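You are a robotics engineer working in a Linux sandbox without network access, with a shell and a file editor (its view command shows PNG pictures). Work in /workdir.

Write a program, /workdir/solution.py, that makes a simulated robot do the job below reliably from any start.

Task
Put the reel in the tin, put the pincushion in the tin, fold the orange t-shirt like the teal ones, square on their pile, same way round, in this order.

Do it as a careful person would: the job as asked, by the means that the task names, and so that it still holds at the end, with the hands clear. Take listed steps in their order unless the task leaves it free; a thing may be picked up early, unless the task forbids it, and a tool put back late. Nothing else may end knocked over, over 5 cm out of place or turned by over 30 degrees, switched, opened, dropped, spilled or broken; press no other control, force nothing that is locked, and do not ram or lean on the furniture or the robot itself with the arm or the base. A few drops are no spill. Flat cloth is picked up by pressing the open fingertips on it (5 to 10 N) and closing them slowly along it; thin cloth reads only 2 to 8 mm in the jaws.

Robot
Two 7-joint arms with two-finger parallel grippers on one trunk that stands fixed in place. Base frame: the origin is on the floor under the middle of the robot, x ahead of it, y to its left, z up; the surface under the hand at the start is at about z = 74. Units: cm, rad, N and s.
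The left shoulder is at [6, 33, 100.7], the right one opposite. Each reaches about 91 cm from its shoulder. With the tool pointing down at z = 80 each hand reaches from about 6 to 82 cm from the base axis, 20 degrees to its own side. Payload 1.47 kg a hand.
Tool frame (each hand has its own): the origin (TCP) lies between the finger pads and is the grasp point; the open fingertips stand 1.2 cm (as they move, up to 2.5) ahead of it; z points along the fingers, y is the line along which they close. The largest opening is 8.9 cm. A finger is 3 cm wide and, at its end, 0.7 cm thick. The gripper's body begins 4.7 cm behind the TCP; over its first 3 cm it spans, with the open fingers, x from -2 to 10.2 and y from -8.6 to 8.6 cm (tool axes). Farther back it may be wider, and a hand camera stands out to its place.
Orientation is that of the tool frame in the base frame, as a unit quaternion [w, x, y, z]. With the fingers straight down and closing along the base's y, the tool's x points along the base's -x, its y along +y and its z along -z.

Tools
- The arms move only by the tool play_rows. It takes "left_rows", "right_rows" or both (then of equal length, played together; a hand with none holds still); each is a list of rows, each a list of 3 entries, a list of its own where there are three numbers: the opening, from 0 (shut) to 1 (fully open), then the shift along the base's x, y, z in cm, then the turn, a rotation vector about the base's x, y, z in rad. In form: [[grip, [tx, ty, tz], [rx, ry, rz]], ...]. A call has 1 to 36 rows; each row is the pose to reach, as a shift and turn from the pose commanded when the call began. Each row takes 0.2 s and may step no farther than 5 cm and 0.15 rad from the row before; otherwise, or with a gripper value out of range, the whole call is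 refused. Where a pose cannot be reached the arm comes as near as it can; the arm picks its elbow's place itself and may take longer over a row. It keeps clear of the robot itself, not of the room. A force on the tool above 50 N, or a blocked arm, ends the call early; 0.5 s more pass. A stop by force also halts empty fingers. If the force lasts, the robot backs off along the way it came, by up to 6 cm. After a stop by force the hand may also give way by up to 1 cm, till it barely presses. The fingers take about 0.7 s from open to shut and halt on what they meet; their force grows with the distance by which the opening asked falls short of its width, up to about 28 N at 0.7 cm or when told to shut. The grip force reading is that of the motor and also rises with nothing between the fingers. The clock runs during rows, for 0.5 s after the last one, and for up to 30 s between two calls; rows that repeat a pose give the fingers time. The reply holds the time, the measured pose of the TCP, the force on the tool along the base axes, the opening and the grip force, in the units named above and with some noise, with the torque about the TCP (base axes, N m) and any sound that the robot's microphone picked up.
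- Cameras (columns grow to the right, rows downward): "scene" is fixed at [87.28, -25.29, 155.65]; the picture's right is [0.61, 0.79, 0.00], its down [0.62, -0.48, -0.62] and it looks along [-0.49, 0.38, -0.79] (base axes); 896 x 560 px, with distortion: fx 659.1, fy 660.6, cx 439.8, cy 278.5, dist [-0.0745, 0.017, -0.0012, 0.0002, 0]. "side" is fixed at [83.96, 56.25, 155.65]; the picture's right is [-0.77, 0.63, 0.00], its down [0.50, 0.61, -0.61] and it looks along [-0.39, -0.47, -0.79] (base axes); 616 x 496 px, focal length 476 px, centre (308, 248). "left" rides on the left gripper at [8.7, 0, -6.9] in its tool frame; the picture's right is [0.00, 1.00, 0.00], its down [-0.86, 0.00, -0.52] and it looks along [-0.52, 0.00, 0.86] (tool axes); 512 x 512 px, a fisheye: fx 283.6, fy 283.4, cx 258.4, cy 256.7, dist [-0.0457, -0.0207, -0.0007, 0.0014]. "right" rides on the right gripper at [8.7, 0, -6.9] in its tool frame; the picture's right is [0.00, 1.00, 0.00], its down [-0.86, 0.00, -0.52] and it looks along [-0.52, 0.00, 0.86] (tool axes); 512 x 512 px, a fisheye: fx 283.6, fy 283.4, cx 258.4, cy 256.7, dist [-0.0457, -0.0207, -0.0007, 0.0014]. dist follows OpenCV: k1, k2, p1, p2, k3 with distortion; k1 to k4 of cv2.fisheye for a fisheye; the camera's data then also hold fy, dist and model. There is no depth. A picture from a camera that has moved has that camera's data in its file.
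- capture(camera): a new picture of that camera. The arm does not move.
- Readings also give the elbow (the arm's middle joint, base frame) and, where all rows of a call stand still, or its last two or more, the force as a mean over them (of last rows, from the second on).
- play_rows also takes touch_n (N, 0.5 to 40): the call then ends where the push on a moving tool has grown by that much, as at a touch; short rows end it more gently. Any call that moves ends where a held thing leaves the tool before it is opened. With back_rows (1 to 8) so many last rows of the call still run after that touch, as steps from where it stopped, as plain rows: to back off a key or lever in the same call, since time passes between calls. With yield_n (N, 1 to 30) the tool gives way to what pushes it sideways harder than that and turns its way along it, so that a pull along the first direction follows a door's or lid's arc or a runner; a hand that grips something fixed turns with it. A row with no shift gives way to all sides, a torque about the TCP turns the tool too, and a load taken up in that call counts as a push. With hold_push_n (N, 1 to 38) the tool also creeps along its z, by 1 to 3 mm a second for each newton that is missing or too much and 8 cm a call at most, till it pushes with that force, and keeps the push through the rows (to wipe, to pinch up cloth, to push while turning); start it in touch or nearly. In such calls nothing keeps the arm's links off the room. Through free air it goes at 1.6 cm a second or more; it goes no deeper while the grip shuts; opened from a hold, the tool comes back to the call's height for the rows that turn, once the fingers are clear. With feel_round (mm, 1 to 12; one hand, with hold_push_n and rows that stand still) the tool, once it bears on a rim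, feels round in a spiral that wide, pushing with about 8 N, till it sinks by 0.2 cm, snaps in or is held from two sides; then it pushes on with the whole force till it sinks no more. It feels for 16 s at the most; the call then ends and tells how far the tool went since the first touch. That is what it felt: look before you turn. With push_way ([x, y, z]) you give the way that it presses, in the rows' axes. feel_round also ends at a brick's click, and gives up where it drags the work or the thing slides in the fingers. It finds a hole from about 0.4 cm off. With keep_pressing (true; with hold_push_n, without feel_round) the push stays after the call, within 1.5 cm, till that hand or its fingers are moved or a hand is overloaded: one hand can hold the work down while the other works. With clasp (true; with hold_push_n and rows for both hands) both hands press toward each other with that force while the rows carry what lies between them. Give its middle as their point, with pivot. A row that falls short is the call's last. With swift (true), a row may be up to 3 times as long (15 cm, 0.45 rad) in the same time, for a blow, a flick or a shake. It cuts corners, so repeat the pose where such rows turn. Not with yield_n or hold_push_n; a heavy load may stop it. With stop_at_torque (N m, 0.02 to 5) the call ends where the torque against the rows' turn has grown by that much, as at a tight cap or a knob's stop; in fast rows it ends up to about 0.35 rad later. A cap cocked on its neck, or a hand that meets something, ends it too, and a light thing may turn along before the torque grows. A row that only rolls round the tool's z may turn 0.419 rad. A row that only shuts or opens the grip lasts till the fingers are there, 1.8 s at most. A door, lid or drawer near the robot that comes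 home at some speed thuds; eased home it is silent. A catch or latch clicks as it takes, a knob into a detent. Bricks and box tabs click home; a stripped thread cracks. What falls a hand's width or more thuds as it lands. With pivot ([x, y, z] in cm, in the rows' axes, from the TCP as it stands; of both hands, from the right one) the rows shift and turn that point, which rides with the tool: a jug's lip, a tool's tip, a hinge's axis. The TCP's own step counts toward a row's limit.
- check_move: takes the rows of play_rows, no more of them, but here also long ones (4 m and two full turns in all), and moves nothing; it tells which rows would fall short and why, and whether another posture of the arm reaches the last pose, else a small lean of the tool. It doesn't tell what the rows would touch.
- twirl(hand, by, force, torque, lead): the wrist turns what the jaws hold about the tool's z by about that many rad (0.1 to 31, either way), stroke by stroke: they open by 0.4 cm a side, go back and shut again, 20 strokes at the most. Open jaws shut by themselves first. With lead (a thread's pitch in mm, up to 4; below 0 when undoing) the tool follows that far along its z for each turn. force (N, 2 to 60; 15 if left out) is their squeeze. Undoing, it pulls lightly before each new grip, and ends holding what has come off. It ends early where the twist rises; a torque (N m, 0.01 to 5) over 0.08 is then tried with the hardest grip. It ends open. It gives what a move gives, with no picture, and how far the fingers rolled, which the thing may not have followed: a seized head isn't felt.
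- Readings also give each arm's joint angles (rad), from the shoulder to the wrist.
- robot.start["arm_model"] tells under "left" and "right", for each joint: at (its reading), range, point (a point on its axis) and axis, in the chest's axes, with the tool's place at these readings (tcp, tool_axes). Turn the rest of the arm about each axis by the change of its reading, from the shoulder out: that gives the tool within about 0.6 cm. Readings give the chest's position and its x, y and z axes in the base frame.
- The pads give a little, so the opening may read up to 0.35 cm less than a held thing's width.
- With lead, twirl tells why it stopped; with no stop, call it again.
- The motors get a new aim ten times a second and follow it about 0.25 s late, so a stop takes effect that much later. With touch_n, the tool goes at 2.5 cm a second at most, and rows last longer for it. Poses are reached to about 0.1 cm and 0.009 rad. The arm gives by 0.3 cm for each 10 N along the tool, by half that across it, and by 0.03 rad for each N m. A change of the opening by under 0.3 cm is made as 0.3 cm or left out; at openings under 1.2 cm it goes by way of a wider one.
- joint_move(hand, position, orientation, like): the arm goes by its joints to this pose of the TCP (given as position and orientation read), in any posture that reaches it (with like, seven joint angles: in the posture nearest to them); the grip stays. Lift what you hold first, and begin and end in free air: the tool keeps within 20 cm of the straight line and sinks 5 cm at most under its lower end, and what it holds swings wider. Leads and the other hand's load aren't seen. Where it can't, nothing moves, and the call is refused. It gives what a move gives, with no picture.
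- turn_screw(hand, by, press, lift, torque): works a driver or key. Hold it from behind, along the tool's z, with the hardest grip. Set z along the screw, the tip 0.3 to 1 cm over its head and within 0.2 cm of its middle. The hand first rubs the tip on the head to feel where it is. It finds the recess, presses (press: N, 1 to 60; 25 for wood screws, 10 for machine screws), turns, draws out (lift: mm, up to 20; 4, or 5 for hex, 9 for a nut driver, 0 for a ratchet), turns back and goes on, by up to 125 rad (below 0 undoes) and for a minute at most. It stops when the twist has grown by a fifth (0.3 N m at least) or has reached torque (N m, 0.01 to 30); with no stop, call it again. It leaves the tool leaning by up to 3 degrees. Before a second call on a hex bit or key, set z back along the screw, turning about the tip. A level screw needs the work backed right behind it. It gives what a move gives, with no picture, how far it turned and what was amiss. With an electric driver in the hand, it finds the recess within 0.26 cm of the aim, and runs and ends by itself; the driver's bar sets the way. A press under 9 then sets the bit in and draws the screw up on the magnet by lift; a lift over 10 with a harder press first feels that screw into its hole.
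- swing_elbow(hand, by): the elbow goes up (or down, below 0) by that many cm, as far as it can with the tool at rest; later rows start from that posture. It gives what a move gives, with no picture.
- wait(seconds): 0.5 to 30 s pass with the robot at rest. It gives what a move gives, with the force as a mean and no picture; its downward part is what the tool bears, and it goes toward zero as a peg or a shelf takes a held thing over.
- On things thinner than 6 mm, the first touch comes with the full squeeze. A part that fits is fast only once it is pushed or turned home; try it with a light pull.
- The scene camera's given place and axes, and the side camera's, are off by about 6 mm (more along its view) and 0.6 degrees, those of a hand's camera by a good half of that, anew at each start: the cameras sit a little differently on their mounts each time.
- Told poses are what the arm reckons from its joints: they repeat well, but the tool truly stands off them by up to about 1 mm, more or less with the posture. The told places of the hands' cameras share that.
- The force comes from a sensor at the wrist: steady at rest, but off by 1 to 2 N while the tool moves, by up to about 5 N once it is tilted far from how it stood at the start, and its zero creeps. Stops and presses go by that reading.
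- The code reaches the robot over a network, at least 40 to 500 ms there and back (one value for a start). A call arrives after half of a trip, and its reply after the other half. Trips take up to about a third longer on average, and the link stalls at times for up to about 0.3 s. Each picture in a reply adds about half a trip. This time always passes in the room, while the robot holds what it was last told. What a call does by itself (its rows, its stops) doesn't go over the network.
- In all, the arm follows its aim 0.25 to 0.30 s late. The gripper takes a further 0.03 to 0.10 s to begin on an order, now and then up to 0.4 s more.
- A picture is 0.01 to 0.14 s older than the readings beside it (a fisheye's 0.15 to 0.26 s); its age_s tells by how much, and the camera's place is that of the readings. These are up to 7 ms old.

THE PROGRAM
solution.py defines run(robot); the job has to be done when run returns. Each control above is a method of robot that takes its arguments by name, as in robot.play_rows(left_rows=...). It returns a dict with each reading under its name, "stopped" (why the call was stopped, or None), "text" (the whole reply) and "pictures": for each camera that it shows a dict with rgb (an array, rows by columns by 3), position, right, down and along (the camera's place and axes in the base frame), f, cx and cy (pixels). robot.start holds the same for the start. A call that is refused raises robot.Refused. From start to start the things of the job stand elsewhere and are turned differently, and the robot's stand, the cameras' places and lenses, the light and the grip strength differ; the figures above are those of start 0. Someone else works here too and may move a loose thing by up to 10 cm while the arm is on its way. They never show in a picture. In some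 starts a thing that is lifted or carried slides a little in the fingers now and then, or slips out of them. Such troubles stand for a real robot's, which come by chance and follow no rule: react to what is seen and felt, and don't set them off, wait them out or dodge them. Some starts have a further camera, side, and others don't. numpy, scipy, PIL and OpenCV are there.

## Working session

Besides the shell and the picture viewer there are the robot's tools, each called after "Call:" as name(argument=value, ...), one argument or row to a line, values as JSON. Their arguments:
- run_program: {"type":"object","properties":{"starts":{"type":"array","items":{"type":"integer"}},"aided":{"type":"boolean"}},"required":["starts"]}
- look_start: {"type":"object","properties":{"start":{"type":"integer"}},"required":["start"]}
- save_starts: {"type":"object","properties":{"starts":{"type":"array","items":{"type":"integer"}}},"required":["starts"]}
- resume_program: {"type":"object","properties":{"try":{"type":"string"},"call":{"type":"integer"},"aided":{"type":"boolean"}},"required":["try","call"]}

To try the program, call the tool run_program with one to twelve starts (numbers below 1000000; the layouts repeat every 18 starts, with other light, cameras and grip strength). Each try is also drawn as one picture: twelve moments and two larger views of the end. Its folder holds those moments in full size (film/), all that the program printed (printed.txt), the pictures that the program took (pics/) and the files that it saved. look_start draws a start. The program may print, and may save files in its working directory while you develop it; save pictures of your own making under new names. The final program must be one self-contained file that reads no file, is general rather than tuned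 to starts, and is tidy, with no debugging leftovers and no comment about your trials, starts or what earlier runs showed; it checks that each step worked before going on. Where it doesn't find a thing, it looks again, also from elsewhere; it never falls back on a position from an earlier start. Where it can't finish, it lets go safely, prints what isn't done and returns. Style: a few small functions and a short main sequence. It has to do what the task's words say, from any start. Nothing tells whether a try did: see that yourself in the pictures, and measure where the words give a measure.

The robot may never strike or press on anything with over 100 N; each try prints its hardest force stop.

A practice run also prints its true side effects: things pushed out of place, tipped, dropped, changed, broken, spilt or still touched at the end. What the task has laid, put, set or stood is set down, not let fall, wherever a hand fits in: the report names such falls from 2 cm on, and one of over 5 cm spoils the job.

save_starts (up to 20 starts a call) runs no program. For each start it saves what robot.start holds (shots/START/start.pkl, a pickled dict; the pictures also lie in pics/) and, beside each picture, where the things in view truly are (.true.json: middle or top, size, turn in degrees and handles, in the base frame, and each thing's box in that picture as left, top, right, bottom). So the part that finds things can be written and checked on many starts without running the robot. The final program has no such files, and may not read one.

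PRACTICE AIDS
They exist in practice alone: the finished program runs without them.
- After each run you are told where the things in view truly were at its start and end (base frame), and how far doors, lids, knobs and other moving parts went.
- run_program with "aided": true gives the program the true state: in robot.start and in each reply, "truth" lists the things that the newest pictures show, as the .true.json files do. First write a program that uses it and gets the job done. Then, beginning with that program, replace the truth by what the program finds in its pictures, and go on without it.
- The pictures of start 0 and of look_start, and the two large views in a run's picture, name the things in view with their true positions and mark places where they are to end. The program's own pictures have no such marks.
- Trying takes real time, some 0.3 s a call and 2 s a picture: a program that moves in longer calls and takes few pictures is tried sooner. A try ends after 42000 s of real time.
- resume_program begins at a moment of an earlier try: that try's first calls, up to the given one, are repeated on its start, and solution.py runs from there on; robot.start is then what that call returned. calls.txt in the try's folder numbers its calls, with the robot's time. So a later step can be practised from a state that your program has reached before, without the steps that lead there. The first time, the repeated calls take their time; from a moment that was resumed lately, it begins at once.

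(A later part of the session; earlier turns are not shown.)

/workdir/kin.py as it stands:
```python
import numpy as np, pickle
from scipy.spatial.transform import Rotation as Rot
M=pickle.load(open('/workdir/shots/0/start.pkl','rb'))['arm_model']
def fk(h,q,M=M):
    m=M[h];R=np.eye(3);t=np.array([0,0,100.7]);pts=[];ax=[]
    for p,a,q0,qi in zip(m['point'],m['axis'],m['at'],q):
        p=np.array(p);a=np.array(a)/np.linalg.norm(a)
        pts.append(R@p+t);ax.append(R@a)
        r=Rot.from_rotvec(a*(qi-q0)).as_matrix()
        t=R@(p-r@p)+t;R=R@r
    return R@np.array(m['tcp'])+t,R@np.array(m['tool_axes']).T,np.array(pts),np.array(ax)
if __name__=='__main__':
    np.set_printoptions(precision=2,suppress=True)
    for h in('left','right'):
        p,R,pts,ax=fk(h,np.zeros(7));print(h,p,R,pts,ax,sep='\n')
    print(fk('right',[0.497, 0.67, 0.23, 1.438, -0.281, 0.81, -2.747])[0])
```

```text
#193 play_ 36 ['pinch:775', 'job:893'] t=1291.1 r=57 L[67.4,14 ['!! left short row 0 61.4 1.32', '!! left short row 1 62.4 1.35', '!! left short row 35 62.4 1.35', '!! left q3 3.1 q4 0.51 q5 2.1 q6 -1.3 q7 2.4']
#194 play_ 36 ['pinch:775', 'job:893'] t=1298.8 r=58 L[67.6,14 ['!! left short row 0 61.4 1.31', '!! left short row 1 62.5 1.35', '!! left short row 35 62.5 1.34', '!! left q3 3.1 q4 0.51 q5 2.1 q6 -1.3 q7 2.4']
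#195 play_ 36 ['pinch:775', 'job:893'] t=1306.5 r=58 L[67.7,14 ['!! left short row 0 61.5 1.31', '!! left short row 1 62.5 1.34', '!! left short row 35 62.5 1.34', '!! left q3 3.1 q4 0.51 q5 2.1 q6 -1.3 q7 2.4']
#196 play_ 36 ['pinch:775', 'job:893'] t=1314.2 r=58 L[67.9,14 ['!! left short row 0 61.5 1.30', '!! left short row 1 62.5 1.34', '!! left short row 35 62.6 1.33', '!! left q3 3.1 q4 0.51 q5 2.1 q6 -1.3 q7 2.4']
#197 play_ 36 ['pinch:775', 'job:893'] t=1321.9 r=59 L[68.1,14 ['!! left short row 0 61.5 1.30', '!! left short row 1 62.6 1.33', '!! left short row 35 62.7 1.33', '!! left q3 3.1 q4 0.51 q5 2.1 q6 -1.3 q7 2.4']
#198 play_ 36 ['pinch:775', 'job:893'] t=1329.6 r=59 L[68.2,14 ['!! left short row 0 61.6 1.29', '!! left short row 1 62.7 1.33', '!! left short row 35 62.7 1.32', '!! left q3 3.1 q4 0.51 q5 2.1 q6 -1.3 q7 2.3']
#199 play_ 36 ['pinch:775', 'job:893'] t=1337.3 r=59 L[68.4,14 ['!! left short row 0 61.6 1.29', '!! left short row 1 62.7 1.32', '!! left short row 35 62.8 1.32', '!! left q3 3.1 q4 0.51 q5 2.1 q6 -1.3 q7 2.3']
#200 play_ 36 ['pinch:775', 'job:893'] t=1345.0 r=59 L[68.6,14 ['!! left short row 0 61.7 1.28', '!! left short row 1 62.8 1.32', '!! left short row 35 62.9 1.31', '!! left q3 3.1 q4 0.51 q5 2.1 q6 -1.2 q7 2.3']
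#201 play_ 36 ['pinch:775', 'job:893'] t=1352.7 r=60 L[68.7,14 ['!! left short row 0 61.8 1.27', '!! left short row 1 62.9 1.31', '!! left short row 35 62.9 1.31', '!! left q3 3.1 q4 0.51 q5 2.1 q6 -1.2 q7 2.3']
#202 play_ 36 ['pinch:775', 'job:893'] t=1360.4 r=60 L[68.9,14 ['!! left short row 0 61.8 1.27', '!! left short row 1 62.9 1.31', '!! left short row 35 63.0 1.30', '!! left q3 3.1 q4 0.51 q5 2.1 q6 -1.2 q7 2.3']
#203 play_ 36 ['pinch:775', 'job:893'] t=1368.1 r=60 L[69.1,14 ['!! left short row 0 61.9 1.26', '!! left short row 1 63.0 1.30', '!! left short row 35 63.1 1.29', '!! left q3 3.1 q4 0.51 q5 2.1 q6 -1.2 q7 2.2']
#204 play_ 36 ['pinch:775', 'job:893'] t=1375.8 r=61 L[69.2,14 ['!! left short row 0 62.0 1.26', '!! left short row 1 63.1 1.29', '!! left short row 35 63.2 1.29', '!! left q3 3.1 q4 0.51 q5 2.1 q6 -1.2 q7 2.2']
#205 play_ 36 ['pinch:775', 'job:893'] t=1383.5 r=61 L[69.4,14 ['!! left short row 0 62.0 1.25', '!! left short row 1 63.2 1.29', '!! left short row 35 63.3 1.28', '!! left q3 3.1 q4 0.51 q5 2.1 q6 -1.2 q7 2.2']
#206 play_ 36 ['pinch:775', 'job:893'] t=1391.2 r=61 L[69.6,14 ['!! left short row 0 62.1 1.24', '!! left short row 1 63.3 1.28', '!! left short row 35 63.4 1.28', '!! left q3 3.1 q4 0.51 q5 2.1 q6 -1.2 q7 2.2']
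#207 play_ 36 ['pinch:775', 'job:893'] t=1398.9 r=61 L[69.8,14 ['!! left short row 0 62.2 1.24', '!! left short row 1 63.4 1.28', '!! left short row 35 63.5 1.27', '!! left q3 3.1 q4 0.51 q5 2.1 q6 -1.2 q7 2.2']
#208 play_ 36 ['pinch:775', 'job:893'] t=1406.6 r=62 L[69.9,14 ['!! left short row 0 62.3 1.23', '!! left short row 1 63.5 1.27', '!! left short row 35 63.6 1.26', '!! left q3 3.1 q4 0.51 q5 2.1 q6 -1.2 q7 2.2']
#209 play_ 36 ['pinch:775', 'job:893'] t=1414.3 r=62 L[70.1,14 ['!! left short row 0 62.4 1.22', '!! left short row 1 63.6 1.26', '!! left short row 35 63.7 1.26', '!! left q3 3.1 q4 0.51 q5 2.1 q6 -1.2 q7 2.1']
#210 play_ 36 ['pinch:775', 'job:893'] t=1422.0 r=62 L[70.3,14 ['!! left short row 0 62.5 1.22', '!! left short row 1 63.7 1.26', '!! left short row 35 63.9 1.25', '!! left q3 3.1 q4 0.51 q5 2.1 q6 -1.2 q7 2.1']
#211 play_ 36 ['pinch:775', 'job:893'] t=1429.7 r=63 L[70.4,14 ['!! left short row 0 62.6 1.21', '!! left short row 1 63.9 1.25', '!! left short row 35 64.0 1.24', '!! left q3 3.1 q4 0.51 q5 2.1 q6 -1.2 q7 2.1']
#212 play_ 36 ['pinch:775', 'job:893'] t=1437.4 r=63 L[70.6,14 ['!! left short row 0 62.7 1.20', '!! left short row 1 64.0 1.24', '!! left short row 35 64.1 1.24', '!! left q3 3.1 q4 0.51 q5 2.1 q6 -1.1 q7 2.1']
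#213 play_ 36 ['pinch:775', 'job:893'] t=1445.1 r=63 L[70.8,14 ['!! left short row 0 62.8 1.19', '!! left short row 1 64.1 1.23', '!! left short row 35 64.3 1.23', '!! left q3 3.1 q4 0.51 q5 2.1 q6 -1.1 q7 2.1']
#214 play_ 36 ['pinch:775', 'job:893'] t=1452.8 r=63 L[70.9,14 ['!! left short row 0 63.0 1.19', '!! left short row 1 64.3 1.23', '!! left short row 35 64.4 1.22', '!! left q3 3.1 q4 0.51 q5 2.1 q6 -1.1 q7 2.0']
#215 play_ 36 ['pinch:775', 'job:893'] t=1460.5 r=64 L[71.1,14 ['!! left short row 0 63.1 1.18', '!! left short row 1 64.4 1.22', '!! left short row 35 64.6 1.21', '!! left q3 3.1 q4 0.51 q5 2.1 q6 -1.1 q7 2.0']
#216 play_ 36 ['pinch:775', 'job:893'] t=1468.2 r=64 L[71.3,15 ['!! left short row 0 63.3 1.17', '!! left short row 1 64.6 1.21', '!! left short row 35 64.8 1.21', '!! left q3 3.1 q4 0.51 q5 2.1 q6 -1.1 q7 2.0']
#217 play_ 36 ['pinch:775', 'job:893'] t=1475.9 r=64 L[71.4,15 ['!! left short row 0 63.4 1.16', '!! left short row 1 64.8 1.21', '!! left short row 35 65.0 1.20', '!! left q3 3.1 q4 0.51 q5 2.1 q6 -1.1 q7 2.0']
#218 play_ 36 ['pinch:775', 'job:893'] t=1483.6 r=65 L[71.5,15 ['!! left short row 0 63.6 1.16', '!! left short row 1 65.0 1.20', '!! left short row 35 65.2 1.19', '!! left q3 3.1 q4 0.51 q5 2.1 q6 -1.1 q7 2.0']
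#219 play_ 36 ['pinch:775', 'job:893'] t=1491.3 r=65 L[71.7,15 ['!! left short row 0 63.7 1.15', '!! left short row 1 65.2 1.19', '!! left short row 35 65.4 1.18', '!! left q3 3.1 q4 0.51 q5 2.1 q6 -1.1 q7 1.9']
#220 play_ 23 ['pinch:775', 'job:893'] t=1496.4 r=65 L[71.9,13 ['!! left short row 0 63.9 1.14', '!! left short row 1 65.4 1.18', '!! left short row 22 63.6 1.20', '!! left q3 3.1 q4 0.51 q5 2.1 q6 -1.1 q7 2.1']
#221 play_ 5 ['pinch:776', 'job:893'] t=1497.9 r=65 L[70.8,18. ['!! left short row 0 69.0 1.23', '!! left short row 1 71.6 1.19', '!! left short row 4 81.7 1.27', '!! left q3 3.1 q4 0.55 q5 2.5 q6 -1.0 q7 1.9']
#222 play_ 18 ['job:897', 'run:855'] t=1502.0 r=65 L[68.9,30.8 ['!! left short row 0 82.1 1.29', '!! left short row 1 88.5 1.43', '!! left short row 17 110.1 1.94', '!! left q3 3.1 q4 0.52 q5 3.1 q6 -1.4 q7 1.5']
#223 play_ 28 ['look_at_shirt:764', 'look:26'] t=1508.1 r=65 L ['!! left short row 0 110.1 1.94', '!! left short row 1 110.1 1.94', '!! left short row 27 95.3 2.25', '!! left q3 3.0 q4 0.67 q5 3.1 q6 -1.7 q7 2.6']
DRAG 16.858409391123118 [17.   0.8  0. ]
corner [-0.15033328027554707, -16.12457881767171]
#225 play_ 9 ['pinch:775', 'side_fold:844'] t=1510.4 r=66 L[50 ['!! left short row 0 93.0 2.18', '!! left short row 1 90.6 2.13', '!! left short row 8 78.9 1.97', '!! left q3 2.7 q4 0.64 q5 3.1 q6 -1.7 q7 3.1']
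corner [-0.14052913850275062, 15.875419680370571]
#228 play_ 18 ['pinch:775', 'side_fold:844'] t=1518.3 r=66 L[4 ['!! left short row 0 78.3 1.94', '!! left short row 1 77.8 1.91', '!! left short row 17 77.2 1.81', '!! left q3 2.4 q4 0.65 q5 3.1 q6 -1.7 q7 3.0']
#229 play_ 4 ['pinch:776', 'side_fold:844'] t=1519.6 r=66 L[47 ['!! left short row 0 76.3 1.80', '!! left short row 1 75.4 1.78', '!! left short row 3 74.5 1.77', '!! left q3 2.3 q4 0.58 q5 3.1 q6 -1.7 q7 3.0']
#230 play_ 18 ['side_fold:851', 'job:910'] t=1523.7 r=66 L[48. ['!! left short row 0 74.8 1.82', '!! left short row 1 75.3 1.89', '!! left short row 17 82.1 2.30', '!! left q3 2.8 q4 0.59 q5 3.1 q6 -1.7 q7 2.9']
#231 play_ 33 ['look_at_shirt:764', 'look:26'] t=1530.8 r=66 L ['!! left short row 0 85.6 2.42', '!! left short row 1 82.1 2.29', '!! left q3 2.7 q4 1.37 q5 3.1 q6 -1.7 q7 1.5', '!! arms 0']
#232 swing 0 ['raise_elbow:182', 'look_at_shirt:764'] t=1531.8 ['!! swing']
STRIP [45.2 -1.2 74. ] [1.   0.04 0.  ] 43.33620681448474 [np.float64(18.1), np.float64(18.4), np.float64(18.6), np.float64(18.7), np.float64(18.7)]
#234 play_ 36 ['pinch:775', 'job:920'] t=1539.5 r=67 L[33.5,7. ['!! left short row 0 60.5 1.92', '!! left short row 1 59.9 1.91', '!! left q3 2.6 q4 1.34 q5 3.1 q6 -1.7 q7 1.2', '!! arms -1']
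#235 play_ 14 ['pinch:775', 'job:920'] t=1542.8 r=67 L[29.6,3. ['!! left short row 0 45.8 2.21', '!! left short row 1 45.0 2.22', '!! left short row 13 38.2 2.24', '!! left q3 2.2 q4 0.82 q5 3.1 q6 -1.7 q7 1.1']
#238 play_ 12 ['job:924', 'run:855'] t=1549.9 r=67 R[73.9,-0.8 ['!! right short row 9 0.6 0.01', '!! right short row 10 0.9 0.01', '!! right short row 11 1.2 0.01']
#239 play_ 24 ['look_at_shirt:764', 'look:26'] t=1555.2 r=67 L ['!! left short row 0 38.3 2.16', '!! right short row 0 0.9 0.01', '!! left q3 2.1 q4 2.77 q5 3.1 q6 -1.7 q7 1.9', '!! arms 3']
#240 swing 0 ['raise_elbow:182', 'look_at_shirt:764'] t=1556.2 ['!! swing']
BUNDLE 22.70741445016791 18.416937083457697 18.01720337922511
#242 play_ 20 ['pinch:775', 'job:935'] t=1560.7 r=67 L[40.7,36 ['!! left short row 6 1.1 0.04', '!! left short row 7 2.4 0.09', '!! left short row 19 3.8 0.15', '!! left q3 1.2 q4 2.70 q5 3.1 q6 -1.7 q7 3.1']
tip err [-0.2  0.3  0.4]
== 11 t 124
variant ('a', 1, 2, 1, 0)
#13 play_ 24 ['hang:680', 'job:862'] t=20.4 r=0 L[51.7,-2.0,10 ['!! left jump 0.6 row 22', '!! left q3 1.9 q4 2.67 q5 0.7 q6 -1.0 q7 0.6']
#15 play_ 3 ['lowest_tip:663', 'lt:18'] t=21.5 r=0 L[58.5,-6.7 ['!! left q3 1.9 q4 2.39 q5 0.6 q6 -0.9 q7 1.0']
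tip [ 65.66298295 -12.20068307 101.8692202 ]
#17 play_ 4 ['take_tip:686', 'job:865'] t=22.8 r=0 L[67.6,-9.9 ['!! left short row 2 1.6 0.02', '!! left jump 0.5 row 2', '!! left short row 3 3.0 0.04', '!! left q3 1.8 q4 1.99 q5 0.6 q6 -1.0 q7 2.0']
#18 play_ 2 ['take_tip:688', 'job:865'] t=23.7 r=0 L[67.4,-9.8 ['!! left short row 0 3.1 0.04', '!! left short row 1 2.9 0.04', '!! left q3 1.3 q4 1.59 q5 0.6 q6 -1.0 q7 2.0']
GRAB [42.15  0.    0.3 ] [15.6 34.6  0.  69.3]
place 11 11 41.145582436038715
#19 play_ 28 ['job:872', 'run:855'] t=29.8 r=0 L[69.3,19.7,88. ['!! left short row 0 4.0 0.05', '!! left short row 1 5.3 0.07', '!! left short row 27 38.8 0.59', '!! left q3 1.7 q4 1.55 q5 1.9 q6 -1.7 q7 2.8']
#20 play_ 13 ['job:877', 'run:855'] t=32.9 r=0 L[64.6,22.8,77. ['!! left short row 0 45.3 0.70', '!! left short row 1 43.9 0.69', '!! left short row 12 71.7 1.21', '!! left q3 1.5 q4 0.68 q5 1.6 q6 -1.5 q7 2.8']
#21 play_ 17 ['job:878', 'run:855'] t=36.8 r=0 L[61.3,25.5,77. ['!! left short row 0 71.3 1.21', '!! left short row 1 76.7 1.30', '!! left short row 16 111.1 1.98', '!! left q3 1.6 q4 0.58 q5 1.6 q6 -1.7 q7 2.8']
#22 play_ 3 ['job:879', 'run:855'] t=37.9 r=0 L[64.2,29.0,84.9 ['!! left short row 0 113.2 2.02', '!! left short row 1 111.0 1.95', '!! left short row 2 113.3 1.96', '!! left q3 1.6 q4 0.58 q5 1.6 q6 -1.7 q7 2.7']
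#23 play_ 10 ['look_at_shirt:764', 'look:26'] t=40.4 r=1 L[59. ['!! left short row 0 111.9 1.90', '!! left short row 1 112.4 1.89', '!! left short row 9 111.9 1.79', '!! left q3 1.9 q4 0.70 q5 1.7 q6 -1.7 q7 3.0']
FRAME [ 25.7 -11.6  74. ] [ 0.77 -0.64  0.  ] neck [39.9 -0.3] res [0.  0.1 0.1]
sleeve 32.89288596799835 21.293082368643372
#25 play_ 10 ['pinch:775', 'side_fold:844'] t=42.9 r=1 L[55.1, ['!! left short row 0 110.0 1.80', '!! left short row 1 104.2 1.84', '!! left short row 9 80.2 1.23', '!! left q3 1.8 q4 1.15 q5 2.1 q6 -1.7 q7 3.0']
#26 swing 0 ['raise_elbow:182', 'pinch:775'] t=43.9 r=1 L[55.1 ['!! swing']
sleeve 29.645925176424022 25.40652934341361
#29 play_ 18 ['pinch:775', 'side_fold:844'] t=53.0 r=1 L[18.4, ['!! left short row 0 76.0 1.20', '!! left short row 1 71.8 1.15', '!! left short row 17 34.9 0.69', '!! left q3 1.5 q4 1.40 q5 2.9 q6 -1.0 q7 2.2']
#30 swing 0 ['raise_elbow:182', 'pinch:775'] t=54.0 r=1 L[18.4 ['!! swing']
#33 play_ 18 ['look_at_shirt:764', 'look:26'] t=63.7 r=1 L[1.5 ['!! left short row 0 29.8 0.62', '!! left short row 1 24.7 0.54', '!! left short row 17 5.3 0.22', '!! left q3 1.4 q4 1.97 q5 3.1 q6 -1.7 q7 1.7']
#34 swing 0 ['raise_elbow:182', 'look_at_shirt:764'] t=64.7 r= ['!! swing']
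#36 play_ 8 ['job:900', 'run:855'] t=66.8 r=1 L[22.7,53.2,149. ['!! left short row 0 7.7 0.31', '!! left short row 1 11.4 0.44', '!! left short row 7 35.4 1.78', '!! left q3 0.7 q4 1.95 q5 3.1 q6 -1.7 q7 0.8']
#40 play_ 26 ['look_at_shirt:764', 'look:26'] t=76.8 r=1 L[53. ['!! left short row 0 37.2 1.28', '!! left jump 0.7 row 0', '!! left jump 0.7 row 16', '!! left q3 2.2 q4 2.91 q5 3.1 q6 -1.7 q7 2.0']
#41 swing 0 ['raise_elbow:182', 'look_at_shirt:764'] t=77.8 r= ['!! swing']
DRAG 22.893890208779542 [ 17.7 -14.7   0. ]
corner [-0.19748423390335393, -16.041120952906205]
#43 play_ 19 ['pinch:775', 'side_fold:844'] t=82.1 r=1 L[42.2, ['!! left short row 1 0.6 0.02', '!! left short row 2 2.1 0.08', '!! left short row 18 5.5 0.22', '!! left q3 1.9 q4 2.90 q5 2.8 q6 -1.7 q7 2.7']
corner [-0.017817420197641175, 15.958374665493114]
#46 play_ 8 ['pinch:775', 'side_fold:844'] t=88.2 r=2 L[41.8,3 ['!! left short row 0 8.0 0.31', '!! left short row 1 10.4 0.41', '!! left short row 7 10.4 0.41', '!! left q3 1.5 q4 1.29 q5 2.8 q6 -1.7 q7 2.8']
STRIP [ 43.3 -26.   74. ] [ 0.76 -0.65  0.  ] 43.34279638474773 [np.float64(18.3), np.float64(18.5), np.float64(18.7), np.float64(18.7), np.float64(18.8)]
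BUNDLE 22.673217549871854 18.43859373097511 18.078494818974484
```

```bash
cd /workdir; ls; wc -l src/*.py exp.py fake.py dry.py; cat build.sh
```

```text
build.sh
cam.py
dry.py
exp.py
fake.py
kin.py
lay.py
layouts.pkl
layouts.py
lib0.py
lib1.py
log.txt
mont.py
pics
runs
shots
solution.py
src
start0
t.py
t2.py
tv.py
view
which.py
  246 src/a_motion.py
  195 src/b_vision.py
  168 src/c_tin.py
  111 src/d_air.py
   31 src/dbg.py
   68 src/e_fold.py
  129 exp.py
   71 fake.py
   38 dry.py
 1057 total
#!/bin/bash
# build.sh exp  -> experiment build with logging
cd /workdir
if [ "$1" = exp ]; then cat src/[a-y]_*.py src/dbg.py which.py exp.py > solution.py
elif [ "$1" = dbg ]; then cat src/[a-z]_*.py src/dbg.py > solution.py
else cat src/[a-z]_*.py > solution.py; fi
python3 -c "import ast;ast.parse(open('/workdir/solution.py').read())"
```

```bash
cd /workdir; cat src/a_motion.py
```

```text
"""Put the reel and the pincushion in the tin, then fold the orange t-shirt onto the teal pile.

Lengths are in cm in the base frame; tilts and rolls are in degrees.
"""
import cv2
import numpy as np
from scipy import ndimage
from scipy.optimize import least_squares
from scipy.spatial.transform import Rotation as Rot

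HANDS = ('left', 'right')
OTHER = {'left': 'right', 'right': 'left'}
SIDE = {'left': 1, 'right': -1}
SHOULDER = {h: np.array([6., 33. * SIDE[h], 100.7]) for h in HANDS}
UP = np.array([0., 0., 1.])
TABLE = 74.          # height of the table top
OPEN = 8.88          # widest opening of the jaws
TIPS = 2.4           # how far nearly shut fingertips stand ahead of the TCP
REACH = 63.          # farthest that the wrist is taken from the shoulder


class Failed(Exception):
    """A step didn't work."""


# ---------------------------------------------------------------- geometry

def unit(v):
    v = np.asarray(v, float)
    return v / (np.linalg.norm(v) + 1e-12)


def at(p, z):
    return np.array([p[0], p[1], z], float)


def level(v):
    return unit(at(v, 0))


def across(v):
    """The level direction a quarter turn to the left of v."""
    return level([-v[1], v[0]])


def gap(a, b):
    return float(np.hypot(a[0] - b[0], a[1] - b[1]))


def outward(hand, p):
    return level(at(p, 0) - SHOULDER[hand])


def nearest_hand(*points):
    return min(HANDS, key=lambda h: max(gap(p, SHOULDER[h]) for p in points))


def wrist_axes(hand, p, z):
    """Tool axes for the direction z with the last joint in mid range: camera outside or on top."""
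    x = unit(np.cross(z, across(outward(hand, p - 24.7 * z))))
    return np.stack([x, np.cross(z, x), z], 1)


def wrist(hand, p, z):
    """The wrist's place as seen from the shoulder."""
    return p - 24.7 * z - 7.6 * wrist_axes(hand, p, z)[:, 0] - SHOULDER[hand]


def lean(way, tilt):
    return np.sin(np.radians(tilt)) * level(way) - np.cos(np.radians(tilt)) * UP


def least_tilt(hand, p, way, wish=0):
    """The lean toward way that is nearest to wish and leaves the arm neither stretched nor cramped, or None."""
    for tilt in sorted(range(-44, 91, 2), key=lambda t: abs(t - wish)):
        w = wrist(hand, p, lean(way, tilt))
        if 28 < np.linalg.norm(w) < REACH and w @ outward(hand, p) > 22:
            return tilt
    return None


def rolled(hand, p, z, roll):
    return Rot.from_matrix(wrist_axes(hand, p, z)) * Rot.from_rotvec([0, 0, np.radians(roll)])


def roll_of(hand, p, turn):
    axes = turn.as_matrix()
    x = wrist_axes(hand, p, axes[:, 2]).T @ axes[:, 0]
    return np.degrees(np.arctan2(x[1], x[0]))


def facing(hand, p, tilt=0):
    """Tool orientation at p that leans away from the shoulder by tilt, or as the reach needs it."""
    needed = least_tilt(hand, p, outward(hand, p), tilt)
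    if needed is None:
        needed = 60 if gap(p, SHOULDER[hand]) > 50 else -44
    return rolled(hand, p, lean(outward(hand, p), needed), 0)


def squared(hand, p, camera, way, tilt=0):
    """Orientation with the camera on the given side, leaning toward way by tilt or as the reach needs it."""
    needed = least_tilt(hand, p, way, tilt)
    if needed is None:
        return None
    z = lean(way, needed)
    x = Rot.from_rotvec(across(way) * -np.radians(needed)).apply(level(camera))
    return Rot.from_matrix(np.stack([x, np.cross(z, x), z], 1))


def beside(hand, p, closing):
    """The camera's side, away from the shoulder, for jaws that close along the given line."""
    return across(closing) * (1 if across(closing) @ outward(hand, p) >= 0 else -1)


def upright(hand, p, closing, tilt=0):
    """Orientation with both fingertips level, closing along the given line, leaning only for reach."""
    way = beside(hand, p, closing)
    return squared(hand, p, way, way, tilt)


def elbow_up(hand, p, tilt):
    """Joint angles for p with the elbow on top and the tool leaning outward."""
    way = outward(hand, p)
    w = wrist(hand, p, lean(way, tilt))
    upper, fore = 29.77, 35.13
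    bend = np.arccos(np.clip((w @ w - upper ** 2 - fore ** 2) / (2 * upper * fore), -1, 1))
    q2 = np.arctan2(w @ way, w[2]) - np.arctan2(fore * np.sin(bend), upper + fore * np.cos(bend)) - .177
    q4 = bend + .4
    return [-SIDE[hand] * np.arctan2(way[1], way[0]), q2, 0., q4, 0., np.pi - np.radians(tilt) - q2 - q4, 0.]


def between(hand, a, b, t):
    """The pose at the share t of the way from a to b, never rolling through the wrist's stop."""
    p = a[0] + (b[0] - a[0]) * t
    za, zb = a[1].apply(UP), b[1].apply(UP)
    ra, rb = roll_of(hand, a[0], a[1]), roll_of(hand, b[0], b[1])
    return p, rolled(hand, p, unit(za + (zb - za) * t), ra + (rb - ra) * t), a[2] + (b[2] - a[2]) * t


# ---------------------------------------------------------------- the robot

class Rig:
    """Moves the hands through waypoints (place, orientation, opening in cm); None keeps a value."""

    def __init__(self, robot):
        self.robot = robot
        self.state = dict(robot.start)
        self.jaws = {h: 0. if robot.start[h + '_finger_force'] > 8 else self.opening(h) for h in HANDS}

    def call(self, tool, **arguments):
        reply = getattr(self.robot, tool)(**arguments)
        self.state.update(reply)
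        return reply

    def place(self, hand):
        return np.array(self.state[hand + '_position'], float)

    def turn(self, hand):
        return Rot.from_quat(np.roll(self.state[hand + '_orientation'], -1))

    def opening(self, hand):
        return self.state[hand + '_opening']

    def force(self, hand):
        return np.array(self.state[hand + '_contact_force'], float)

    def picture(self, camera):
        picture = dict(self.call('capture', camera=camera)['pictures'][camera])
        picture['jaws'] = self.opening(camera) if camera in HANDS else None
        return picture

    def unwind(self, hand, p, tilt):
        """Go by the joints to p, with the elbow up and the wrist in mid range."""
        turn = rolled(hand, p, lean(outward(hand, p), tilt), 0)
        self.call('joint_move', hand=hand, position=p.tolist(), orientation=np.roll(turn.as_quat(), 1).tolist(),
                  like=[float(q) for q in elbow_up(hand, p, tilt)])

    def raise_elbow(self, hand):
        """Bring the elbow back on top if it has drifted to a side."""
        way = level(wrist(hand, self.place(hand), self.turn(hand).apply(UP)))
        if abs((np.array(self.state[hand + '_elbow']) - SHOULDER[hand]) @ across(way)) > 8:
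            self.call('swing_elbow', hand=hand, by=10)

    def _rows(self, ways, step, turn):
        now = {h: (self.place(h), self.turn(h), self.jaws[h]) for h in ways}
        poses = {h: [now[h]] for h in ways}
        for k in range(max(map(len, ways.values()))):
            aims, count = {}, 1
            for hand, way in ways.items():
                point = way[k] if k < len(way) else (None, None, None)
                aims[hand] = tuple(old if new is None else new for old, new in zip(now[hand], point))
                count = max(count, *point[3:], int(np.ceil(np.linalg.norm(aims[hand][0] - now[hand][0]) / step)))
            for _ in range(8):
                legs = {h: [now[h]] + [between(h, now[h], aims[h], (i + 1) / count) for i in range(count)] for h in ways}
                widest = max((b[1] * a[1].inv()).magnitude() for leg in legs.values() for a, b in zip(leg, leg[1:]))
                if widest <= turn:
                    break
                count = max(count + 1, int(count * widest / turn))
            for hand in ways:
                poses[hand] += legs[hand][1:]
            now = aims
        return poses

    def move(self, ways, step=4.8, **options):
        """Play the waypoints of one or both hands; a fourth entry is a leg's least number of rows.

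        Returns True if the hands got there without a stop.
        """
        ways = {h: way if isinstance(way, list) else [way] for h, way in ways.items()}
        poses = self._rows(ways, step, .43 if options.get('swift') else .143)
        for first in range(0, max(map(len, poses.values())) - 1, 36):
            rows = {}
            for hand, path in poses.items():
                p0, turn0, _ = path[first]
                part = path[first + 1:first + 37]
                rows[hand + '_rows'] = [[float(np.clip(jaws / OPEN, 0, 1)), (p - p0).tolist(),
                                         (turn * turn0.inv()).as_rotvec().tolist()] for p, turn, jaws in part]
                self.jaws[hand] = part[-1][2]
            if self.call('play_rows', **rows, **options)['stopped']:
                return False
        return all(np.linalg.norm(self.place(h) - poses[h][-1][0]) < 1.5 for h in ways)

    def travel(self, hand, p, turn, jaws=None):
        """Waypoints that take a hand to p over everything on the table."""
        here, safe = self.place(hand), TABLE + 15
        way = [(at(here, safe), None, None)] if here[2] < safe - 2 and gap(here, p) > 4 else []
        if p[2] < safe - 2 and gap(here, p) > 4:
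            way.append((at(p, safe), turn, jaws))
        return way + [(p, turn, jaws)]

    def rest(self, hand):
        """Waypoints that take a hand out of the other's way."""
        p = np.array([37., 36. if hand == 'left' else -44., 120.])
        return self.travel(hand, p, facing(hand, p), OPEN)

    def reach(self, hand, p, turn, jaws=None):
        """Take a hand to p while the other one, which is empty, makes room."""
        ways = {hand: self.travel(hand, p, turn, jaws)}
        other = OTHER[hand]
        if gap(self.place(other), self.rest(other)[-1][0]) > 5:
            ways[other] = self.rest(other)
        arrived = self.move(ways)
        for h in ways:
            self.raise_elbow(h)
        return arrived
```

```bash
cd /workdir; cat src/d_air.py src/e_fold.py
```

```text
# ---------------------------------------------------------------- opening the shirt in the air

HANG = np.array([70., -16., 145.])     # where the right hand holds the shirt up


def has_cloth(rig, hand):
    return rig.opening(hand) > .1


def tips_at(p, turn, clearance):
    """The TCP's place when the nearly shut fingertips are so far above the table at p."""
    x, y, z = turn.as_matrix().T
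    return at(p, TABLE + clearance + 1.5 * abs(x[2]) + .7 * abs(y[2])) - TIPS * z


def take_heap(rig, scene):
    """Pinch the heap's farthest flap with the right hand."""
    heap = scene.find('shirt')
    view = Map(scene.view(heap.middle, 40), at(heap.middle, TABLE + 1), 36, .2)
    cloth = view.points[see_shirt(view, scene.table.covers(view.points))]
    tip = cloth[np.linalg.norm(cloth - cloth.mean(0), axis=1).argmax()]
    flap = cloth[np.linalg.norm(cloth - tip, axis=1) < 6].mean(0)
    way = level(unit(tip - flap) + unit(tip - cloth.mean(0)))
    p = at(flap + .3 * way, TABLE + 2.8)
    turn = upright('right', p + 5 * UP, across(way)) or facing('right', p + 5 * UP)
    p = tips_at(p, turn, .3 - 1. * abs(turn.apply([1, 0, 0])[2]))
    rig.reach('right', p + 6 * UP, turn, 5.8)
    rig.move({'right': [(p, None, None, 3), (None, None, 0)]})


def side_look(target, z, back, jaws=OPEN):
    """The left hand's nearly level pose at height z that points at the target from so far away."""
    p = at(target - back * outward('left', target), z)
    return p, facing('left', p, 75), jaws


def hanging(picture, top):
    """The hanging shirt's outline on the upright plane under top that faces the camera."""
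    view = Map(picture, top - 42 * UP, 24, .15, rows=-UP, columns=across(top - picture['position']))
    found = view.blobs(view.morph(view.colour('orange'), cv2.MORPH_OPEN, .5), 4)
    return view, found[0] if found else None


def lowest_tip(rig, top):
    """The lowest point of the shirt that hangs from top, from two looks of the left hand."""
    picture = rig.picture('left')
    view, mask = hanging(picture, top)
    if mask is None:
        return None
    cloth = view.points[mask]
    tip = cloth[cloth[:, 2] < cloth[:, 2].min() + .5].mean(0)
    ray = unit(tip - picture['position'])
    rig.move({'left': side_look(tip, tip[2] + 7, 16)})
    picture = rig.picture('left')
    view, mask = hanging(picture, top)
    if mask is None:
        return None
    eye, normal = np.array(picture['position']), np.cross(*view.axes)
    line = tip + np.arange(-13, 12, .1)[:, None] * ray
    shadows = eye + (line - eye) * (((top - eye) @ normal) / ((line - eye) @ normal))[:, None]
    inside = np.max([view.sample(mask, shadows + d * view.axes[1]) for d in (-.5, 0, .5)], axis=0) > .5
    return line[inside.argmax()] if inside.any() else None


def hang(rig, yaw):
    """Hold the shirt up, turned by yaw, in front of the left hand's camera; returns where it hangs from."""
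    here, way = rig.place('right'), Rot.from_rotvec(UP * np.radians(yaw)).apply(outward('right', HANG))
    turn = squared('right', HANG, way, way, 75)
    rise = (here + 22 * UP - 6 * outward('right', here), None, None) if here[2] < 100 else (None, None, None)
    rig.move({'right': [rise, (HANG, turn, None)], 'left': [(None, None, OPEN), side_look(HANG, 100, 23)]})
    return HANG + 2 * turn.apply(UP)


def take_tip(rig, tip):
    """Grip a hanging tip with the left hand; returns the hands' distance and the force of a short pull."""
    rig.move({'left': [side_look(tip, tip[2] + 3, 6, 5.), side_look(tip, tip[2] + 1.5, -.3, 5.), (None, None, 0)]}, step=4)
    line, before = rig.place('left') - rig.place('right'), rig.force('right')
    rig.move({'left': (rig.place('left') + 1.5 * unit(line), None, None, 2)})
    return np.linalg.norm(line), (rig.force('right') - before) @ unit(line)


def drape_place(scene, span):
    """Sideways place and depth of the line between the hands, with the shirt clear of the tin and the pile."""
    table, left = scene.table, span / 2
    top = [(left + 2, 0), (left - 4, -7), (left - 10, 8), (left - 17, 13), (left - 31, 13), (left - 38, 8),
           (left - 44, -7), (left - 50, 0), (-left, 0)]

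    def cost(place):
        s, d = place
        outline = np.array([table.spot(s + a, d + b) for a, b in top])
        strip = np.array([table.spot(s + left - 24 + a, b) for a in (-10, 10) for b in (25, 35, 45)])
        near = [gap(table.spot(s + SIDE[h] * left, -4), SHOULDER[h]) for h in HANDS]
        far = [gap(table.spot(s + SIDE[h] * left, max(d, 14)), SHOULDER[h]) for h in HANDS]
        misses = [5 - scene.last[n].distance(outline) for n in ('tin', 'pile')]
        misses += [.3 * (9 - scene.last[n].distance(strip)) for n in ('tin', 'pile')]
        misses += [2 * (20 - np.array(near)), 2 * (np.array(far) - 83), [.5 * (17 - d)]]
        return np.sum(np.maximum(np.concatenate(misses), 0) ** 2) + 1e-3 * s ** 2

    return min(((s, d) for s in range(-30, 46) for d in range(10, 18)), key=cost)


def spread(table, sideways, span, path, tilt=0):
    """Waypoints for both hands, span apart along the table's edge, from (depth, clearance) pairs."""
    ways = {hand: [] for hand in HANDS}
    for depth, clearance, *more in path:
        for hand in HANDS:
            p = table.spot(sideways + SIDE[hand] * span / 2, depth, clearance + TIPS)
            turn = facing(hand, p, more[0] if more else tilt)
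            ways[hand].append((tips_at(p, turn, clearance), turn, None))
    return ways

# ---------------------------------------------------------------- folding

# half of the flat shirt's outline: how far from the hem, how far from the middle line
HALF = np.array([(0, 16), (25.5, 16), (23, 19.2), (30, 25.5), (38.5, 14.5), (43, 7), (41, 4), (40.5, 0)])


class Frame:
    """The shirt's place: the middle of its hem and the direction to its collar."""

    def __init__(self, hem, way):
        self.hem, self.way, self.left = at(hem, TABLE), level(way), across(way)

    def spot(self, along, side):
        return self.hem + along * self.way + side * self.left

    def local(self, points):
        return (points - self.hem) @ np.array([self.way, self.left]).T


def outside(half, points):
    """How far points (along, side) lie outside the outline that has the given half."""
    outline = np.concatenate([half, half[-2::-1] * (1, -1)]).astype('f4')
    return -np.array([cv2.pointPolygonTest(outline, (float(a), float(b)), True) for a, b in points])


def fit(half, rim, frame):
    """The frame near the given one in which the outline fits the rim's points best."""
    pivot = frame.spot(30, 0)

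    def moved(x):
        way = Rot.from_rotvec(UP * x[2] / 20).apply(frame.way)
        return Frame(pivot + at(x, 0) - 30 * way, way)

    x = np.ones(3) * .1
    for scale in (2., .6):
        x = least_squares(lambda x: outside(half, moved(x - 10).local(rim)), x + 10, loss='cauchy', f_scale=scale,
                          diff_step=.01, max_nfev=15).x - 10
    return moved(x)


def look_at_shirt(scene, target, hand=None, height=44, lift=.6):
    """Points of the cloth that lies on the table, and of its free rim."""
    view = Map(scene.view(target, height, hand), at(target, TABLE + lift), 40, .2)
    depth = scene.table.depth(view.points)
    mask = see_shirt(view, (depth > -3) & (depth < 66))
    if mask is None:
        raise Failed('the shirt is not where it was laid')
    rim = mask & ~ndimage.binary_erosion(mask) & ndimage.binary_erosion(view.seen, iterations=3) & (depth > 1)
    return view.points[mask], view.points[rim][::3]


def pinch(rig, hand, p, turn, width, clearance=-.05, rows=1):
    low = tips_at(p, turn, clearance - .7 * abs(turn.apply([1, 0, 0])[2]))
    rig.reach(hand, low + 6 * UP, turn, width)
    rig.move({hand: [(low, None, None, 3), (None, None, 0, rows)]})
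    return has_cloth(rig, hand)


def arc(start, end, turn_at, height):
    """Waypoints that turn a flap over from start to end; turn_at gives the orientation for a place and a share."""
    way = []
    for angle in np.radians([35, 70, 105, 140, 180]):
        share = (1 - np.cos(angle)) / 2
        p, clearance = start + (end - start) * share, .36 * gap(start, end) * np.sin(angle) + share * height
        turn = turn_at(at(p, TABLE + clearance + TIPS), share)
        way.append((tips_at(p, turn, clearance), turn, None))
    return way
```

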